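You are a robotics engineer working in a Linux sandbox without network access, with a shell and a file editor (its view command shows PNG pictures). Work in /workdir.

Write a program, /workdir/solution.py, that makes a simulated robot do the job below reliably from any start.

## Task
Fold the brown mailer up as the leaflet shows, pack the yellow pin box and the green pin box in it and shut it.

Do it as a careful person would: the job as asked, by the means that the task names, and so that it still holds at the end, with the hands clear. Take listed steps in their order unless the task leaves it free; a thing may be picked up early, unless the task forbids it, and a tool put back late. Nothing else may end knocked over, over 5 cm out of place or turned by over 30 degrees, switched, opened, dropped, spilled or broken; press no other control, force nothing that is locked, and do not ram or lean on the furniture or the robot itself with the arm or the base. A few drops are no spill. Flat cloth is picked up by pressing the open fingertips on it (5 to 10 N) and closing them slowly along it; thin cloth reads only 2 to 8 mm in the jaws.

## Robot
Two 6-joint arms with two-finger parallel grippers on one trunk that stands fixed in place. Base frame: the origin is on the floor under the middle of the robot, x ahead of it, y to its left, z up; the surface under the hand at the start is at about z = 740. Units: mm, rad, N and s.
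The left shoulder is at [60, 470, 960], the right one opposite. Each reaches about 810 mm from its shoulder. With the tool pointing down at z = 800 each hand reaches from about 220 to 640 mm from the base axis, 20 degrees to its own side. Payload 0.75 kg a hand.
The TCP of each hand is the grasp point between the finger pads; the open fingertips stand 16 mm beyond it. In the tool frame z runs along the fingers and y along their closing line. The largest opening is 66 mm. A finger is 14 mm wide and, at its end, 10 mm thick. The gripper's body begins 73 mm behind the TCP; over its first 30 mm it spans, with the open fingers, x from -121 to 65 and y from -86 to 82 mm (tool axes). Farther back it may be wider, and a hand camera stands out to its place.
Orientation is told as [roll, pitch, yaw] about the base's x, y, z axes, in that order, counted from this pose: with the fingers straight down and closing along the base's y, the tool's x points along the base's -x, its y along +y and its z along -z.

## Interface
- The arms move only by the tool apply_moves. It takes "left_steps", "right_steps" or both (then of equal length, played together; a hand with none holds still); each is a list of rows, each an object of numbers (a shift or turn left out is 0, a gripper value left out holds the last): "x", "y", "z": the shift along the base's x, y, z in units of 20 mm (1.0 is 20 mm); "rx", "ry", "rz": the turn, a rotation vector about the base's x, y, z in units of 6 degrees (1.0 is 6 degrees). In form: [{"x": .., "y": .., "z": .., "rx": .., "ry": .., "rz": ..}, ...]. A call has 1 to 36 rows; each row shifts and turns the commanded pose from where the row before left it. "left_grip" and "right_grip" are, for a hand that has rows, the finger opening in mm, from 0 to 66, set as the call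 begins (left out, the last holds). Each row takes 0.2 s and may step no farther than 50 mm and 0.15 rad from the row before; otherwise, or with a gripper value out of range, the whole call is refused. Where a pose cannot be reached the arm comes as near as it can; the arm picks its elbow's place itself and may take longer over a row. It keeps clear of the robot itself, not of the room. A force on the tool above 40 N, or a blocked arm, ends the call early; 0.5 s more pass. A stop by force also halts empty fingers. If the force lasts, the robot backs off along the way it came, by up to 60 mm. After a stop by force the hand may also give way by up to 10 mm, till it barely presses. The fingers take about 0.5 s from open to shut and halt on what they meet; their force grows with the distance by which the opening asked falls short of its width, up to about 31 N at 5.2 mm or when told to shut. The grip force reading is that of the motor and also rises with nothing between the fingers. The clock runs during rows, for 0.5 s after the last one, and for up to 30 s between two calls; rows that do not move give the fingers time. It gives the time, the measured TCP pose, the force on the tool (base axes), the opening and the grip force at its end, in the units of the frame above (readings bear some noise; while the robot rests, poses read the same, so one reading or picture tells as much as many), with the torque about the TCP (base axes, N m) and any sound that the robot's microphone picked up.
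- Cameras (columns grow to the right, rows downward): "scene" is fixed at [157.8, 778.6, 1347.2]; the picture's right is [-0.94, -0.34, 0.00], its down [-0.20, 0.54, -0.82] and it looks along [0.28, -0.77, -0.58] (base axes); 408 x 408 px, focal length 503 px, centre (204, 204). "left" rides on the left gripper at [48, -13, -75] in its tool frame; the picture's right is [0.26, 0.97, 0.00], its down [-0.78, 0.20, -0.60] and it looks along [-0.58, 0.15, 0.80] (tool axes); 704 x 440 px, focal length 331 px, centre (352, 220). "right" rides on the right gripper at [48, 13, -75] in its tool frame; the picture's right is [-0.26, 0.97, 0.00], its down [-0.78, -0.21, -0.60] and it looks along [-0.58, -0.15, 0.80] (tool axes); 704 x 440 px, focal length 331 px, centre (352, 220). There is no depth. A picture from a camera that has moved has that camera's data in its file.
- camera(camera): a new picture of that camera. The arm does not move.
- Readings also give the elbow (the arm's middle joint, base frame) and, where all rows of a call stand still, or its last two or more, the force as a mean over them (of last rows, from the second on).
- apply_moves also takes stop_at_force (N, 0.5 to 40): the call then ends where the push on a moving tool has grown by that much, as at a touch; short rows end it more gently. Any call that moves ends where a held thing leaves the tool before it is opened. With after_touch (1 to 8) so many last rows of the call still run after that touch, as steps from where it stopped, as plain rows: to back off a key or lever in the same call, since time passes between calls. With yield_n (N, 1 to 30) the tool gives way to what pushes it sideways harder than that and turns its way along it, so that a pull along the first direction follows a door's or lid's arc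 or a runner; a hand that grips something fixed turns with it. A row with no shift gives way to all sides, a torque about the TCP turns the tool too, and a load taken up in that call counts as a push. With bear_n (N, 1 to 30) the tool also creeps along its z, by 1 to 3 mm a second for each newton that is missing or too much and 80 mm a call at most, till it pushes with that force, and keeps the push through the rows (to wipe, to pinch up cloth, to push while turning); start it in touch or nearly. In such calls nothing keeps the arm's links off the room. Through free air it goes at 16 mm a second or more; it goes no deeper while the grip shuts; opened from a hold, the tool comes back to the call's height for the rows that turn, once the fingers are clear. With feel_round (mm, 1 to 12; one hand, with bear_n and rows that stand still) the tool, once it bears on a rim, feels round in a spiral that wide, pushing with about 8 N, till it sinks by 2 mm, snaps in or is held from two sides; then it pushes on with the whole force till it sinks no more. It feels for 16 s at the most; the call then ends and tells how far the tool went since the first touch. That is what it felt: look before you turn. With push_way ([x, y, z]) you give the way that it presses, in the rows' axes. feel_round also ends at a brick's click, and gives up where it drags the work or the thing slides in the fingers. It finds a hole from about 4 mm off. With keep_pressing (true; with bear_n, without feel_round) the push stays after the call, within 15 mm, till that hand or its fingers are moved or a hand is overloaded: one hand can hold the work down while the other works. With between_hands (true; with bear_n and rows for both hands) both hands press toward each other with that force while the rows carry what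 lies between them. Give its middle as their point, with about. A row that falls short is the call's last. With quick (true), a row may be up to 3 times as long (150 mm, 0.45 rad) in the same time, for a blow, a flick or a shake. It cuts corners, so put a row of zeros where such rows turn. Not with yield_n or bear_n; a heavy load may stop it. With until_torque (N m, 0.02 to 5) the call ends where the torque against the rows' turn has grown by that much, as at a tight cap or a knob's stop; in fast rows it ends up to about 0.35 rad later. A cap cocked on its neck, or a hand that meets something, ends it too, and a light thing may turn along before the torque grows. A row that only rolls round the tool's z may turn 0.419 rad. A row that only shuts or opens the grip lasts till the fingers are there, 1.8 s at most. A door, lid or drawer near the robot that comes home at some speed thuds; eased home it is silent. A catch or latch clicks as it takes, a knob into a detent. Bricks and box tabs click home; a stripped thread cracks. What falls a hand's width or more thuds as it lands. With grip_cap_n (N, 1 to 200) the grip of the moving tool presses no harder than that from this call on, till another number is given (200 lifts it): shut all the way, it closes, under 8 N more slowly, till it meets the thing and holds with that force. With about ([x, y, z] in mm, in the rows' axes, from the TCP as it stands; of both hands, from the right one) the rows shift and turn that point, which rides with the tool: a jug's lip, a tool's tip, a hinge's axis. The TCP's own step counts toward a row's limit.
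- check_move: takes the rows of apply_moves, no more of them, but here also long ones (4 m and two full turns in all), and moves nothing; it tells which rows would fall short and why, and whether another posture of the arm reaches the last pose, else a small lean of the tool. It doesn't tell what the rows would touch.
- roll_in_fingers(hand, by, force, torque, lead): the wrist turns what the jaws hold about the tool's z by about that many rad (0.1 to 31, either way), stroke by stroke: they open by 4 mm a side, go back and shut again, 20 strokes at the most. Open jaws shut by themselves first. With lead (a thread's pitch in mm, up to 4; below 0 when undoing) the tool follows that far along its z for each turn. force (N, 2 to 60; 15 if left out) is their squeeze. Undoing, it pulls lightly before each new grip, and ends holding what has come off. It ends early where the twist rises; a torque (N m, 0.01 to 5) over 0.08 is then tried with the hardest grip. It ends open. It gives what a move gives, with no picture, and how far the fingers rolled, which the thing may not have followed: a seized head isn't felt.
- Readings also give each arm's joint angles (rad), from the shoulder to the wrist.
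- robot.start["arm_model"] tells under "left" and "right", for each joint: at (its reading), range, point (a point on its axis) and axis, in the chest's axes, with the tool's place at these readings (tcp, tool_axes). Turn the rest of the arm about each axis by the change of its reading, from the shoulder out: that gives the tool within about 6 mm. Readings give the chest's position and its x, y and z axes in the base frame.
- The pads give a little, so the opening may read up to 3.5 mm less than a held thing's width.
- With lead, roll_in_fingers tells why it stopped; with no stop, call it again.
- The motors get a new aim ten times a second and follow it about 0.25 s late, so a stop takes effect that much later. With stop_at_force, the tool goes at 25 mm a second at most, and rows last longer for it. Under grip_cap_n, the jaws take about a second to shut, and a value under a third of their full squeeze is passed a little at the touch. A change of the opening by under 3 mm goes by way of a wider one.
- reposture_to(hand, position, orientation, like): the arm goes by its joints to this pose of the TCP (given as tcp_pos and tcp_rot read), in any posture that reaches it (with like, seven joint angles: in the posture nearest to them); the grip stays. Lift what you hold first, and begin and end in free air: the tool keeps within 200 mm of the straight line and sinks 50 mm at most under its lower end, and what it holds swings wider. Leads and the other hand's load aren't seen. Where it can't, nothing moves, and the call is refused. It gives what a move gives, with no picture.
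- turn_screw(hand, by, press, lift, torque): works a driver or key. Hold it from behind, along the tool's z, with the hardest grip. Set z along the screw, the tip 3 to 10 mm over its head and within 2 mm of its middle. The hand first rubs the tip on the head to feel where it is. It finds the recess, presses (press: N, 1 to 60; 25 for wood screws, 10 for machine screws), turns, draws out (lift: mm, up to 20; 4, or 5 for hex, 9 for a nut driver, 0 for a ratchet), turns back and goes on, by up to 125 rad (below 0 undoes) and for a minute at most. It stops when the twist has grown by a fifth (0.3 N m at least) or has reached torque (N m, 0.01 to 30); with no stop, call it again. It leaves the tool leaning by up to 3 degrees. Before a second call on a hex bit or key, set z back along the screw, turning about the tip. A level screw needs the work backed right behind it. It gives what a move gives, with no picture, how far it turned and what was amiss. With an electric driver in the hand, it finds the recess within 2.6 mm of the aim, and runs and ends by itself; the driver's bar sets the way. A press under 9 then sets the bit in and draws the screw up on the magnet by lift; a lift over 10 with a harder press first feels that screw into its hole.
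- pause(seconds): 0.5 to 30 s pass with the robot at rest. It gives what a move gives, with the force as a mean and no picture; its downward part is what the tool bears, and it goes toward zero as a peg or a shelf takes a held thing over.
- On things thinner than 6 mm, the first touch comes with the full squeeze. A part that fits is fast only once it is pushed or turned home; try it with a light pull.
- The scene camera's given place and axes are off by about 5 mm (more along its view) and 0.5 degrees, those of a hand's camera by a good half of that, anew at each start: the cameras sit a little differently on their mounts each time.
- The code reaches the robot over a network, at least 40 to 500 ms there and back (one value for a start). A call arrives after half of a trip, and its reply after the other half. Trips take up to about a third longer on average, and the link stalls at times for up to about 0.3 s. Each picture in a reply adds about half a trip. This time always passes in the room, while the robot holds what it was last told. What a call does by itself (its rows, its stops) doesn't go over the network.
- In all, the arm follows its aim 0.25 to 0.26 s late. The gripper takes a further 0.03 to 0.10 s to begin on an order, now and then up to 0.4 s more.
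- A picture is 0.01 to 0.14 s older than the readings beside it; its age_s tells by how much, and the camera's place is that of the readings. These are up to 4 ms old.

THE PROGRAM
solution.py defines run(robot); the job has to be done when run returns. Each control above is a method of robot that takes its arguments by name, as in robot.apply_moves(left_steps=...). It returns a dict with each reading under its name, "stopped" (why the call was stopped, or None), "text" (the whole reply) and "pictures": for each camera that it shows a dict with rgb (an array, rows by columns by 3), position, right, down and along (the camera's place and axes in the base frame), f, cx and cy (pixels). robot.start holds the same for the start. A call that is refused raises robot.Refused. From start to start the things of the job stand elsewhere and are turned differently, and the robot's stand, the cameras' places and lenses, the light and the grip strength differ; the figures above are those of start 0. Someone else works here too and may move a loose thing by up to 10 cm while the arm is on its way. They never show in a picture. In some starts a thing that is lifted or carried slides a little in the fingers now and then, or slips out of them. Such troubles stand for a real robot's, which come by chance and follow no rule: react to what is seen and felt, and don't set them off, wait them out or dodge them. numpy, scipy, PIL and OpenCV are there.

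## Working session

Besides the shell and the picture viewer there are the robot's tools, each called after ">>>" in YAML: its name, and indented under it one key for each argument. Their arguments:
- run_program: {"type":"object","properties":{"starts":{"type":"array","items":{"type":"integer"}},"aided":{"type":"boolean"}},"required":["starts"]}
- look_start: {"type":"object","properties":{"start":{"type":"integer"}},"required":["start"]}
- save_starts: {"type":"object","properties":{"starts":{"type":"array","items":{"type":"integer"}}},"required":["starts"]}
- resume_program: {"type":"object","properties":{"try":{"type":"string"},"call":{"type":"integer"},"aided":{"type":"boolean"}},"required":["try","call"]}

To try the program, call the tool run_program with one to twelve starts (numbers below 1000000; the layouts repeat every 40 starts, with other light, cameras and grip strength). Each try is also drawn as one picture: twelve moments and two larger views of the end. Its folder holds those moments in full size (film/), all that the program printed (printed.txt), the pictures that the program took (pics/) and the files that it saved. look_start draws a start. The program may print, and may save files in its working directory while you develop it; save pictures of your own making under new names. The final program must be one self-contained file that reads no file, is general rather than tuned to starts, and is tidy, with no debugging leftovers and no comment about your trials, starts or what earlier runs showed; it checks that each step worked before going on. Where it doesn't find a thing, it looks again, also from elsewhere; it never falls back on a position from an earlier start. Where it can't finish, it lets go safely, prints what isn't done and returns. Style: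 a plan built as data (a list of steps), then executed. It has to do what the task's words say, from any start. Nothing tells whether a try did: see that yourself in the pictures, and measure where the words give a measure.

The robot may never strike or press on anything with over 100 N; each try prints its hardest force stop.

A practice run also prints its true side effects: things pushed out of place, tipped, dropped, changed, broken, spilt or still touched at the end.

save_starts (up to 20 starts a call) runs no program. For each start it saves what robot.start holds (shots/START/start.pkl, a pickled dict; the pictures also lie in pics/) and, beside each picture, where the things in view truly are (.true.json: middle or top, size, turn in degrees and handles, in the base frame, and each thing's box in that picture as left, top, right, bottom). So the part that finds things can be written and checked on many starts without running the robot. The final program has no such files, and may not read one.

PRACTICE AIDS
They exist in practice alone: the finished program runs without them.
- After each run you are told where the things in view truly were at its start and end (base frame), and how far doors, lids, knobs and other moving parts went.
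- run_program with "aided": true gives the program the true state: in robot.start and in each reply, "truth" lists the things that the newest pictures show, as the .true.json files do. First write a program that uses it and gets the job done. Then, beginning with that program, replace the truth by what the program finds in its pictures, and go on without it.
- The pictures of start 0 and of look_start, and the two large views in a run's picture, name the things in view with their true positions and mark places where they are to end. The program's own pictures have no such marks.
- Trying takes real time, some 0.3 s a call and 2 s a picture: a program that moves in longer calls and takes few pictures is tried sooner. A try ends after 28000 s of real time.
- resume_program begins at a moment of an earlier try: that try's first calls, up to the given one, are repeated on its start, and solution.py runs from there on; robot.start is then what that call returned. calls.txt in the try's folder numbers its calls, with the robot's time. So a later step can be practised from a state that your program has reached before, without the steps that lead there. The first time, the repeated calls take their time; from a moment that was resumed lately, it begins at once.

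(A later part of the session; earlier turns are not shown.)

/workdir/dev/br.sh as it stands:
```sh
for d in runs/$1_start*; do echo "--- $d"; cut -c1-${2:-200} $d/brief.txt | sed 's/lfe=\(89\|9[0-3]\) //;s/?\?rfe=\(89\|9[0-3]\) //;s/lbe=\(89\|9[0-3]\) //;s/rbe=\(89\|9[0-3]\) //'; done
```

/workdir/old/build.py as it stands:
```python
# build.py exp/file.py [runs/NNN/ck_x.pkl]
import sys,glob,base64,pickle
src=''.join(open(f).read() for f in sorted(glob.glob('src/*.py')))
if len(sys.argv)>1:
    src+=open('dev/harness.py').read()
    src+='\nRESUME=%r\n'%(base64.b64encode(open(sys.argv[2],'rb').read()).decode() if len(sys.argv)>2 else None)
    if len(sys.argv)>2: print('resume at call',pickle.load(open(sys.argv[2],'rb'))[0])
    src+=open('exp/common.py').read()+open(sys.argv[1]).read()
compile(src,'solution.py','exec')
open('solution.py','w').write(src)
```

>>> run_program:
  starts: [94,174,134,14]
  aided: true

```text
start 94: the program ran to its end; ended at 331 s after 154 calls; force stops 0; side effects: none; picture: runs/075_start94/film.png
truly, at the start (base frame, mm): brown mailer middle [411.0, 76.0, 741.0], turned -39.0 degrees; yellow pin box middle [302.0, 333.0, 748.0], turned -161.0 degrees; brown mailer inside top [413.0, 79.0, 743.0], turned -39.0 degrees; green pin box middle [596.0, -169.0, 748.0], turned -3.0 degrees; brown mailer left lid wing middle [431.0, 262.0, 741.0], turned to 0.0 degrees (shut 90.0, open 0.0); brown mailer tuck flap middle [556.0, 254.0, 741.0], turned to -0.0 degrees (shut 90.0, open 0.0); brown mailer lid middle [509.0, 197.0, 741.0], turned to -0.0 degrees (shut 90.0, open 0.0); brown mailer left back ear middle [373.0, 207.0, 741.0], turned to 0.0 degrees (shut 90.0, open 0.0); leaflet middle [707.0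, 349.0, 873.0], turned -44.0 degrees; brown mailer back wall middle [461.0, 137.0, 741.0], turned to -0.0 degrees (shut 90.0, open 0.0); brown mailer left outer wall middle [317.0, 152.0, 741.0], turned to -0.0 degrees (shut 90.0, open 0.0); brown mailer left wall top middle [293.0, 172.0, 741.0], turned to -0.0 degrees (shut 90.0, open 0.0); brown mailer left inner wall middle [270.0, 191.0, 741.0], turned to -0.0 degrees (shut 90.0, open 0.0); brown mailer right lid wing middle [589.0, 133.0, 741.0], turned to 0.0 degrees (shut 90.0, open 0.0); brown mailer right back ear middle [547.0, 65.0, 741.0], turned to 0.0 degrees (shut 90.0, open 0.0); brown mailer left front ear middle [275.0, 87.0, 741.0], turned to -0.0 degrees (shut 90.0, open 0.0)
truly, at the end (base frame, mm): brown mailer middle [424.0, 49.0, 742.0], turned -95.0 degrees; yellow pin box middle [314.0, 369.0, 748.0], turned 179.0 degrees; brown mailer inside top [428.0, 49.0, 743.0], turned -95.0 degrees; green pin box middle [596.0, -169.0, 748.0], turned -3.0 degrees; brown mailer right lid wing middle [473.0, -57.0, 847.0], turned to 1.1 degrees (shut 90.0, open 0.0); brown mailer right inner wall middle [407.0, -132.0, 742.0], turned to 0.0 degrees (shut 90.0, open 0.0); brown mailer left inner wall middle [441.0, 231.0, 742.0], turned to 0.0 degrees (shut 90.0, open 0.0); brown mailer left lid wing middle [492.0, 146.0, 847.0], turned to 0.1 degrees (shut 90.0, open 0.0); brown mailer left front ear middle [377.0, 166.0, 767.0], turned to -12.6 degrees (shut 90.0, open 0.0); brown mailer right wall top middle [410.0, -102.0, 742.0], turned to -0.1 degrees (shut 90.0, open 0.0); brown mailer left wall top middle [438.0, 201.0, 742.0], turned to 0.2 degrees (shut 90.0, open 0.0); brown mailer right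 front ear middle [356.0, -57.0, 767.0], turned to -12.1 degrees (shut 90.0, open 0.0); brown mailer right back ear middle [471.0, -67.0, 767.0], turned to -10.5 degrees (shut 90.0, open 0.0); brown mailer right outer wall middle [413.0, -71.0, 742.0], turned to 0.6 degrees (shut 90.0, open 0.0); brown mailer left outer wall middle [435.0, 170.0, 741.0], turned to -0.0 degrees (shut 90.0, open 0.0); brown mailer left back ear middle [492.0, 156.0, 767.0], turned to -10.5 degrees (shut 90.0, open 0.0)
truly, parts that move: brown mailer left lid wing turns from 90 (shut) to 0 (open) degrees: 0 at the start, -37.3 to 43.2 on the way, 0.1 at the end; brown mailer tuck flap turns from 90 (shut) to 0 (open) degrees: -0 at the start, -0 to 0.1 on the way, 0.1 at the end; brown mailer lid turns from 90 (shut) to 0 (open) degrees: -0 at the start, -8 to 5.8 on the way, 1.2 at the end; brown mailer left back ear turns from 90 (shut) to 0 (open) degrees: 0 at the start, -24 to 0.1 on the way, -10.5 at the end; brown mailer back wall turns from 90 (shut) to 0 (open) degrees: -0 at the start, -0 to 144.9 on the way, 85.5 at the end; brown mailer left outer wall turns from 90 (shut) to 0 (open) degrees: -0 at the start, -0.1 to 1.2 on the way, -0 at the end; brown mailer left wall top turns from 90 (shut) to 0 (open) degrees: -0 at the start, -0 to 0.3 on the way, 0.2 at the end; brown mailer left inner wall turns from 90 (shut) to 0 (open) degrees: -0 at the start, -0 to 0.1 on the way, 0 at the end
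DONE

start 174: the program ran to its end; ended at 301 s after 153 calls; force stops 0; side effects: none; picture: runs/075_start174/film.png
truly, at the start (base frame, mm): brown mailer middle [411.0, 76.0, 741.0], turned -39.0 degrees; yellow pin box middle [302.0, 333.0, 748.0], turned -161.0 degrees; brown mailer inside top [413.0, 79.0, 743.0], turned -39.0 degrees; green pin box middle [596.0, -169.0, 748.0], turned -3.0 degrees; brown mailer left back ear middle [373.0, 207.0, 741.0], turned to 0.0 degrees (shut 90.0, open 0.0); brown mailer left outer wall middle [317.0, 152.0, 741.0], turned to -0.0 degrees (shut 90.0, open 0.0); brown mailer left wall top middle [293.0, 172.0, 741.0], turned to -0.0 degrees (shut 90.0, open 0.0); brown mailer left lid wing middle [431.0, 262.0, 741.0], turned to 0.0 degrees (shut 90.0, open 0.0); brown mailer left inner wall middle [270.0, 191.0, 741.0], turned to -0.0 degrees (shut 90.0, open 0.0); brown mailer back wall middle [461.0, 137.0, 741.0], turned to -0.0 degrees (shut 90.0, open 0.0); brown mailer lid middle [510.0, 197.0, 741.0], turned to -0.0 degrees (shut 90.0, open 0.0); brown mailer left front ear middle [275.0, 87.0, 741.0], turned to -0.0 degrees (shut 90.0, open 0.0); brown mailer front wall middle [361.0, 15.0, 741.0], turned to 0.0 degrees (shut 90.0, open 0.0); brown mailer tuck flap middle [556.0, 254.0, 741.0], turned to -0.0 degrees (shut 90.0, open 0.0); brown mailer right back ear middle [547.0, 65.0, 741.0], turned to 0.0 degrees (shut 90.0, open 0.0); brown mailer right lid wing middle [589.0, 133.0, 741.0], turned to 0.0 degrees (shut 90.0, open 0.0)
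truly, at the end (base frame, mm): brown mailer middle [419.0, 48.0, 742.0], turned -92.0 degrees; yellow pin box middle [313.0, 370.0, 748.0], turned 179.0 degrees; brown mailer inside top [423.0, 47.0, 743.0], turned -92.0 degrees; green pin box middle [596.0, -169.0, 748.0], turned -3.0 degrees; brown mailer right lid wing middle [468.0, -56.0, 847.0], turned to 1.1 degrees (shut 90.0, open 0.0); brown mailer right inner wall middle [412.0, -134.0, 743.0], turned to 0.1 degrees (shut 90.0, open 0.0); brown mailer left lid wing middle [476.0, 148.0, 847.0], turned to 0.3 degrees (shut 90.0, open 0.0); brown mailer left inner wall middle [425.0, 229.0, 742.0], turned to -0.0 degrees (shut 90.0, open 0.0); brown mailer right wall top middle [413.0, -104.0, 742.0], turned to -0.1 degrees (shut 90.0, open 0.0); brown mailer left wall top middle [424.0, 199.0, 742.0], turned to 0.7 degrees (shut 90.0, open 0.0); brown mailer right front ear middle [355.0, -61.0, 768.0], turned to -21.4 degrees (shut 90.0, open 0.0); brown mailer left front ear middle [363.0, 160.0, 768.0], turned to -21.4 degrees (shut 90.0, open 0.0); brown mailer right outer wall middle [414.0, -73.0, 742.0], turned to 0.8 degrees (shut 90.0, open 0.0); brown mailer right back ear middle [474.0, -66.0, 767.0], turned to -19.2 degrees (shut 90.0, open 0.0); brown mailer left outer wall middle [423.0, 169.0, 742.0], turned to -0.0 degrees (shut 90.0, open 0.0); brown mailer left back ear middle [483.0, 156.0, 767.0], turned to -21.1 degrees (shut 90.0, open 0.0)
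truly, parts that move: brown mailer left back ear turns from 90 (shut) to 0 (open) degrees: 0 at the start, -41 to 0.1 on the way, -21.1 at the end; brown mailer left outer wall turns from 90 (shut) to 0 (open) degrees: -0 at the start, -0.1 to 1.5 on the way, -0 at the end; brown mailer left wall top turns from 90 (shut) to 0 (open) degrees: -0 at the start, -0 to 0.9 on the way, 0.7 at the end; brown mailer left lid wing turns from 90 (shut) to 0 (open) degrees: 0 at the start, -35.1 to 43.4 on the way, 0.3 at the end; brown mailer left inner wall turns from 90 (shut) to 0 (open) degrees: -0 at the start, -0 to -0 on the way, -0 at the end; brown mailer back wall turns from 90 (shut) to 0 (open) degrees: -0 at the start, -0 to 149.9 on the way, 88.7 at the end; brown mailer lid turns from 90 (shut) to 0 (open) degrees: -0 at the start, -12.8 to 9 on the way, 1.2 at the end; brown mailer left front ear turns from 90 (shut) to 0 (open) degrees: -0 at the start, -42 to 1.4 on the way, -21.4 at the end
DONE

start 134: the program ran to its end; ended at 328 s after 155 calls; force stops 0; side effects: none; picture: runs/075_start134/film.png
truly, at the start (base frame, mm): brown mailer middle [411.0, 76.0, 741.0], turned -39.0 degrees; yellow pin box middle [302.0, 333.0, 748.0], turned -161.0 degrees; brown mailer inside top [413.0, 79.0, 743.0], turned -39.0 degrees; green pin box middle [596.0, -169.0, 748.0], turned -3.0 degrees; brown mailer left back ear middle [373.0, 207.0, 741.0], turned to 0.0 degrees (shut 90.0, open 0.0); brown mailer left outer wall middle [317.0, 152.0, 741.0], turned to -0.0 degrees (shut 90.0, open 0.0); brown mailer left wall top middle [293.0, 172.0, 741.0], turned to -0.0 degrees (shut 90.0, open 0.0); brown mailer left lid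 wing middle [431.0, 262.0, 741.0], turned to 0.0 degrees (shut 90.0, open 0.0); brown mailer left inner wall middle [270.0, 191.0, 741.0], turned to -0.0 degrees (shut 90.0, open 0.0); brown mailer back wall middle [461.0, 137.0, 741.0], turned to -0.0 degrees (shut 90.0, open 0.0); brown mailer lid middle [510.0, 197.0, 741.0], turned to -0.0 degrees (shut 90.0, open 0.0); brown mailer left front ear middle [275.0, 87.0, 741.0], turned to -0.0 degrees (shut 90.0, open 0.0); brown mailer tuck flap middle [556.0, 254.0, 741.0], turned to -0.0 degrees (shut 90.0, open 0.0); brown mailer front wall middle [361.0, 15.0, 741.0], turned to 0.0 degrees (shut 90.0, open 0.0); brown mailer right back ear middle [547.0, 65.0, 741.0], turned to 0.0 degrees (shut 90.0, open 0.0); brown mailer right lid wing middle [589.0, 133.0, 741.0], turned to 0.0 degrees (shut 90.0, open 0.0)
truly, at the end (base frame, mm): brown mailer middle [421.0, 50.0, 742.0], turned -92.0 degrees; yellow pin box middle [313.0, 369.0, 748.0], turned 180.0 degrees; brown mailer inside top [425.0, 50.0, 743.0], turned -92.0 degrees; green pin box middle [596.0, -169.0, 748.0], turned -3.0 degrees; brown mailer right inner wall middle [415.0, -132.0, 743.0], turned to -0.0 degrees (shut 90.0, open 0.0); brown mailer right lid wing middle [489.0, -54.0, 845.0], turned to 0.8 degrees (shut 90.0, open 0.0); brown mailer left inner wall middle [427.0, 232.0, 742.0], turned to -0.0 degrees (shut 90.0, open 0.0); brown mailer right wall top middle [416.0, -102.0, 742.0], turned to 0.6 degrees (shut 90.0, open 0.0); brown mailer left lid wing middle [498.0, 149.0, 845.0], turned to -2.5 degrees (shut 90.0, open 0.0); brown mailer left wall top middle [426.0, 202.0, 742.0], turned to 0.7 degrees (shut 90.0, open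 0.0); brown mailer left front ear middle [366.0, 163.0, 767.0], turned to -17.9 degrees (shut 90.0, open 0.0); brown mailer right front ear middle [355.0, -58.0, 767.0], turned to -26.7 degrees (shut 90.0, open 0.0); brown mailer right outer wall middle [417.0, -71.0, 742.0], turned to 0.7 degrees (shut 90.0, open 0.0); brown mailer right back ear middle [474.0, -64.0, 767.0], turned to -0.9 degrees (shut 90.0, open 0.0); brown mailer left outer wall middle [425.0, 171.0, 741.0], turned to -0.0 degrees (shut 90.0, open 0.0); brown mailer left back ear middle [482.0, 160.0, 767.0], turned to -0.9 degrees (shut 90.0, open 0.0)
truly, parts that move: brown mailer left back ear turns from 90 (shut) to 0 (open) degrees: 0 at the start, -4.7 to 0.1 on the way, -0.9 at the end; brown mailer left outer wall turns from 90 (shut) to 0 (open) degrees: -0 at the start, -0.1 to 1.4 on the way, -0 at the end; brown mailer left wall top turns from 90 (shut) to 0 (open) degrees: -0 at the start, -0 to 0.9 on the way, 0.7 at the end; brown mailer left lid wing turns from 90 (shut) to 0 (open) degrees: 0 at the start, -38.7 to 43.2 on the way, -2.5 at the end; brown mailer left inner wall turns from 90 (shut) to 0 (open) degrees: -0 at the start, -0 to -0 on the way, -0 at the end; brown mailer back wall turns from 90 (shut) to 0 (open) degrees: -0 at the start, -0 to 136.9 on the way, 78.2 at the end; brown mailer lid turns from 90 (shut) to 0 (open) degrees: -0 at the start, -8.3 to 8.1 on the way, 0.8 at the end; brown mailer left front ear turns from 90 (shut) to 0 (open) degrees: -0 at the start, -36.6 to 1.4 on the way, -17.9 at the end
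DONE

start 14: the program ran to its end; ended at 330 s after 153 calls; force stops 0; side effects: none; picture: runs/075_start14/film.png
truly, at the start (base frame, mm): brown mailer middle [411.0, 76.0, 741.0], turned -39.0 degrees; yellow pin box middle [302.0, 333.0, 748.0], turned -161.0 degrees; brown mailer inside top [413.0, 79.0, 743.0], turned -39.0 degrees; green pin box middle [596.0, -169.0, 748.0], turned -3.0 degrees; brown mailer left back ear middle [373.0, 207.0, 741.0], turned to 0.0 degrees (shut 90.0, open 0.0); brown mailer left lid wing middle [431.0, 262.0, 741.0], turned to 0.0 degrees (shut 90.0, open 0.0); brown mailer left outer wall middle [317.0, 152.0, 741.0], turned to -0.0 degrees (shut 90.0, open 0.0); brown mailer left wall top middle [293.0, 172.0, 741.0], turned to -0.0 degrees (shut 90.0, open 0.0); brown mailer back wall middle [461.0, 137.0, 741.0], turned to -0.0 degrees (shut 90.0, open 0.0); brown mailer left inner wall middle [270.0, 191.0, 741.0], turned to -0.0 degrees (shut 90.0, open 0.0); brown mailer lid middle [510.0, 197.0, 741.0], turned to -0.0 degrees (shut 90.0, open 0.0); brown mailer tuck flap middle [556.0, 254.0, 741.0], turned to -0.0 degrees (shut 90.0, open 0.0); brown mailer left front ear middle [275.0, 87.0, 741.0], turned to -0.0 degrees (shut 90.0, open 0.0); brown mailer front wall middle [361.0, 15.0, 741.0], turned to 0.0 degrees (shut 90.0, open 0.0); brown mailer right lid wing middle [589.0, 133.0, 741.0], turned to 0.0 degrees (shut 90.0, open 0.0); brown mailer right back ear middle [547.0, 65.0, 741.0], turned to 0.0 degrees (shut 90.0, open 0.0)
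truly, at the end (base frame, mm): brown mailer middle [424.0, 42.0, 741.0], turned -94.0 degrees; yellow pin box middle [313.0, 370.0, 748.0], turned 179.0 degrees; brown mailer inside top [428.0, 42.0, 743.0], turned -94.0 degrees; green pin box middle [596.0, -169.0, 748.0], turned -3.0 degrees; brown mailer right lid wing middle [476.0, -64.0, 847.0], turned to 1.0 degrees (shut 90.0, open 0.0); brown mailer right inner wall middle [411.0, -139.0, 743.0], turned to -0.0 degrees (shut 90.0, open 0.0); brown mailer left inner wall middle [437.0, 224.0, 742.0], turned to 0.0 degrees (shut 90.0, open 0.0); brown mailer right wall top middle [413.0, -109.0, 742.0], turned to 0.6 degrees (shut 90.0, open 0.0); brown mailer left lid wing middle [492.0, 140.0, 847.0], turned to -2.3 degrees (shut 90.0, open 0.0); brown mailer left front ear middle [374.0, 158.0, 767.0], turned to -12.7 degrees (shut 90.0, open 0.0); brown mailer left wall top middle [435.0, 194.0, 742.0], turned to 0.0 degrees (shut 90.0, open 0.0); brown mailer right front ear middle [354.0, -63.0, 767.0], turned to -24.6 degrees (shut 90.0, open 0.0); brown mailer right back ear middle [475.0, -73.0, 767.0], turned to -13.8 degrees (shut 90.0, open 0.0); brown mailer right outer wall middle [415.0, -78.0, 742.0], turned to 0.8 degrees (shut 90.0, open 0.0); brown mailer left outer wall middle [432.0, 163.0, 742.0], turned to 0.0 degrees (shut 90.0, open 0.0); brown mailer left back ear middle [491.0, 149.0, 767.0], turned to -14.6 degrees (shut 90.0, open 0.0)
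truly, parts that move: brown mailer left back ear turns from 90 (shut) to 0 (open) degrees: 0 at the start, -30.9 to 0 on the way, -14.6 at the end; brown mailer left lid wing turns from 90 (shut) to 0 (open) degrees: 0 at the start, -40.5 to 42.5 on the way, -2.3 at the end; brown mailer left outer wall turns from 90 (shut) to 0 (open) degrees: -0 at the start, -0.1 to 2.5 on the way, 0 at the end; brown mailer left wall top turns from 90 (shut) to 0 (open) degrees: -0 at the start, -0 to 0.5 on the way, 0 at the end; brown mailer back wall turns from 90 (shut) to 0 (open) degrees: -0 at the start, -0 to 147.5 on the way, 85 at the end; brown mailer left inner wall turns from 90 (shut) to 0 (open) degrees: -0 at the start, -0 to -0 on the way, 0 at the end; brown mailer lid turns from 90 (shut) to 0 (open) degrees: -0 at the start, -5.1 to 7.3 on the way, 1.6 at the end; brown mailer tuck flap turns from 90 (shut) to 0 (open) degrees: -0 at the start, -0 to 0.1 on the way, 0.1 at the end
DONE
```

```bash
cd /workdir && bash dev/br.sh 075 200; for s in 94 134 174 14; do echo $s; grep "crease_back\|^== [45]" runs/075_start$s/log.txt | cut -c1-150 | tail -22; done
```

```text
--- runs/075_start134
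edge 44 239
edge 44 236
#117 fit err (4.3,-7.5) -0.2 q0.88 B:89/81
#123 fit err (0.3,0.5) 0.3 q0.77 
#123 fit err (0.6,0.0) 0.3 q0.76 
--- runs/075_start14
edge 44 235
edge 44 236
--- runs/075_start174
edge 44 235
edge 44 235
#91 fit err (0.1,-4.5) 0.2 q0.83 F:4/-2
--- runs/075_start94
edge 44 235
edge 46 224
94
#99 crease_back:1281 R(101,-160,32) e(1,0,2) F(-12,-8,6) w0 | B=59 ?lw=-7 M=(343,99,741)/-4/0
#100 crease_back:1282 R(97,-80,33) e(2,-5,-1) F(-14,-14,6) w0 | B=60 ?lw=-7 M=(344,100,743)/-4/1
#101 crease_back:1288 R(62,-79,35) e(-1,-4,-9) F(18,10,-11) w0 | B=86 ?lw=-7 M=(342,99,743)/-5/1
#102 crease_back:1288 R(35,-77,35) e(-1,-8,-15) F(16,8,-9) w0 | B=104 ?lw=-7 M=(333,96,742)/-10/0
#103 crease_back:1288 R(24,-75,30) e(5,-7,-7) F(14,7,-4) w0 | B=124 lw=-7 M=(332,96,741)/-10/0
#104 crease_back:1288 R(21,-73,23) e(13,-5,4) F(5,-6,13) w0 | B=135 lw=-13 M=(332,96,741)/-10/0
#105 crease_back:1290 R(19,-73,21) e(11,-5,2) F(5,-7,17) w0 | B=139 lbe=-8 rbe=-8 lw=-19 M=(332,96,741)/-11/0
#106 crease_back:1290 R(18,-73,20) e(10,-5,1) F(-1,-15,24) w0 | B=142 lbe=-16 rbe=-16 lw=-24 M=(332,96,741)/-11/0
#108 crease_back:1292 R(90,-165,42) e(0,-1,0) F(12,9,-10) w0 | B=86 lbe=-11 rbe=-11 lw=-7 M=(330,97,741)/-11/0
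134
#98 crease_back:1281 R(98,-163,30) e(-2,-3,0) F(-12,-9,7) w0 | B=58 ?lw=-8 M=(346,105,741)/-4/0
#99 crease_back:1282 R(98,-78,30) e(3,-3,-3) F(-14,-15,6) w0 | B=60 ?lw=-8 M=(346,105,743)/-4/1
#100 crease_back:1288 R(58,-78,33) e(-5,-2,-11) F(18,11,-12) w0 | B=84 rbe=2 ?lw=-8 M=(342,103,743)/-6/1
#101 crease_back:1288 R(33,-74,34) e(-3,-5,-16) F(16,9,-10) w0 | B=97 ?lw=-8 M=(332,103,741)/-12/0
#102 crease_back:1288 R(22,-74,29) e(3,-5,-8) F(14,7,-3) w0 | B=113 lw=-8 M=(330,103,741)/-13/0
#103 crease_back:1288 R(20,-73,22) e(12,-4,3) F(8,1,11) w0 | B=126 lw=-8 M=(330,103,741)/-13/0
#104 crease_back:1290 R(16,-72,19) e(8,-3,-0) F(4,-8,14) w0 | B=135 lw=-19 M=(330,103,741)/-13/0
#105 crease_back:1290 R(13,-72,18) e(5,-4,-1) F(17,11,9) w0 | B=136 lbe=-3 rbe=-3 lw=-21 M=(329,103,741)/-14/0
#107 crease_back:1292 R(89,-163,41) e(-1,2,-1) F(13,9,-11) w0 | B=80 lw=-10 M=(326,103,741)/-15/0
174
#98 crease_back:1281 R(99,-162,30) e(0,-2,-1) F(-13,-9,7) w0 | B=62 ?lw=-5 M=(349,108,741)/-2/0
#99 crease_back:1282 R(96,-80,32) e(2,-5,-2) F(-16,-16,8) w0 | B=62 ?lw=-5 M=(349,108,743)/-2/1
#100 crease_back:1288 R(61,-78,36) e(-2,-2,-9) F(20,11,-12) w0 | B=90 ?lw=-5 M=(347,107,744)/-3/1
#101 crease_back:1288 R(33,-75,36) e(-2,-6,-14) F(18,8,-10) w0 | B=106 ?lw=-5 M=(338,104,742)/-9/0
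#102 crease_back:1288 R(21,-74,30) e(2,-5,-8) F(15,9,-4) w0 | B=128 lw=-5 M=(338,104,741)/-9/0
#103 crease_back:1288 R(19,-73,26) e(11,-4,7) F(6,-1,13) w0 | B=135 lw=-14 M=(337,104,741)/-9/0
#104 crease_back:1290 R(17,-72,24) e(9,-4,5) F(1,-9,17) w0 | B=139 lbe=-8 rbe=-8 lw=-20 M=(337,104,741)/-9/0
#105 crease_back:1290 R(15,-72,22) e(7,-4,3) F(15,4,22) w0 | B=143 lbe=-18 rbe=-18 lw=-26 M=(337,104,741)/-9/0
#107 crease_back:1292 R(89,-165,43) e(-1,0,1) F(14,10,-10) w0 | B=132 lbe=-21 rbe=-19 lw=13 M=(337,104,741)/-9/0
14
#98 crease_back:1281 R(101,-161,27) e(-1,-1,-1) F(-13,-8,7) w0 | B=56 ?lw=-7 M=(340,100,741)/0/0
#99 crease_back:1282 R(100,-77,30) e(2,-1,-1) F(-16,-15,7) w0 | B=57 lfe=2 lo=2 ?lw=-7 M=(340,100,744)/0/2
#100 crease_back:1288 R(60,-78,38) e(-3,-2,-6) F(18,10,-11) w0 | B=83 lfe=2 lo=2 ?lw=-7 M=(335,99,745)/-3/2
#101 crease_back:1288 R(38,-79,36) e(2,-10,-15) F(19,6,-9) w0 | B=107 lfe=2 lo=2 lw=-7 M=(331,97,744)/-5/2
#102 crease_back:1288 R(25,-79,28) e(6,-10,-10) F(15,4,-3) w0 | B=124 lw=-7 M=(329,96,741)/-6/0
#103 crease_back:1288 R(22,-77,21) e(13,-9,2) F(11,-3,12) w0 | B=136 lbe=-3 rbe=-3 lw=-10 M=(329,96,741)/-6/0
#104 crease_back:1290 R(20,-76,20) e(12,-8,1) F(-5,-20,18) w0 | B=140 lbe=-9 rbe=-9 lw=-15 M=(329,96,741)/-6/0
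#105 crease_back:1290 R(19,-76,19) e(10,-8,-1) F(13,-3,22) w0 | B=144 lbe=-19 rbe=-19 lw=-10 M=(328,96,741)/-6/0
#107 crease_back:1292 R(89,-164,44) e(-1,0,2) F(15,10,-10) w0 | B=88 lbe=-15 rbe=-14 lw=-8 M=(327,97,742)/-7/0
```

```bash
cd /workdir && ls && wc -l src/*.py && cat dev/build.py && cat /tmp/ed.py
```

```text
dev
exp
old
pics
runs
shots
solution.py
src
start0
  252 src/a_kin.py
  125 src/b_hands.py
  226 src/c_vision.py
   78 src/d_mailer.py
  225 src/e_sight.py
  675 src/g_job.py
  162 src/h_pins.py
  154 src/i_plan.py
 1897 total
# build.py [MODE [STOP [runs/NNN/ck_x.pkl]]]   MODE: truth | see ; no args: the plain program
import sys,glob,base64,pickle
src=''.join(open(f).read() for f in sorted(glob.glob('src/*.py')))
if len(sys.argv)>1:
    ck=sys.argv[3] if len(sys.argv)>3 else None
    src+='\nMODE=%r;STOP=%d\n'%(sys.argv[1],int(sys.argv[2]) if len(sys.argv)>2 else 99)
    src+=open('dev/harness.py').read()
    src+='\nRESUME=%r\n'%(base64.b64encode(open(ck,'rb').read()).decode() if ck else None)
    if ck: print('resume at call',pickle.load(open(ck,'rb'))[0])
compile(src,'solution.py','exec')
open('solution.py','w').write(src)
import re
def sub(path, pairs):
    s=open(path).read()
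    for a,b in pairs:
        assert s.count(a)==1,(s.count(a),a)
        s=s.replace(a,b)
    open(path,'w').write(s)
def roles(path, names):
    s=open(path).read()
    for n in names:
        i=s.index('def %s('%n);j=s.find('\n\n\n',i);j=len(s) if j<0 else j
        body=s[i:j].replace('"right"','job.lead').replace('"left"','job.aid')
        s=s[:i]+body+s[j:]
    open(path,'w').write(s)
```

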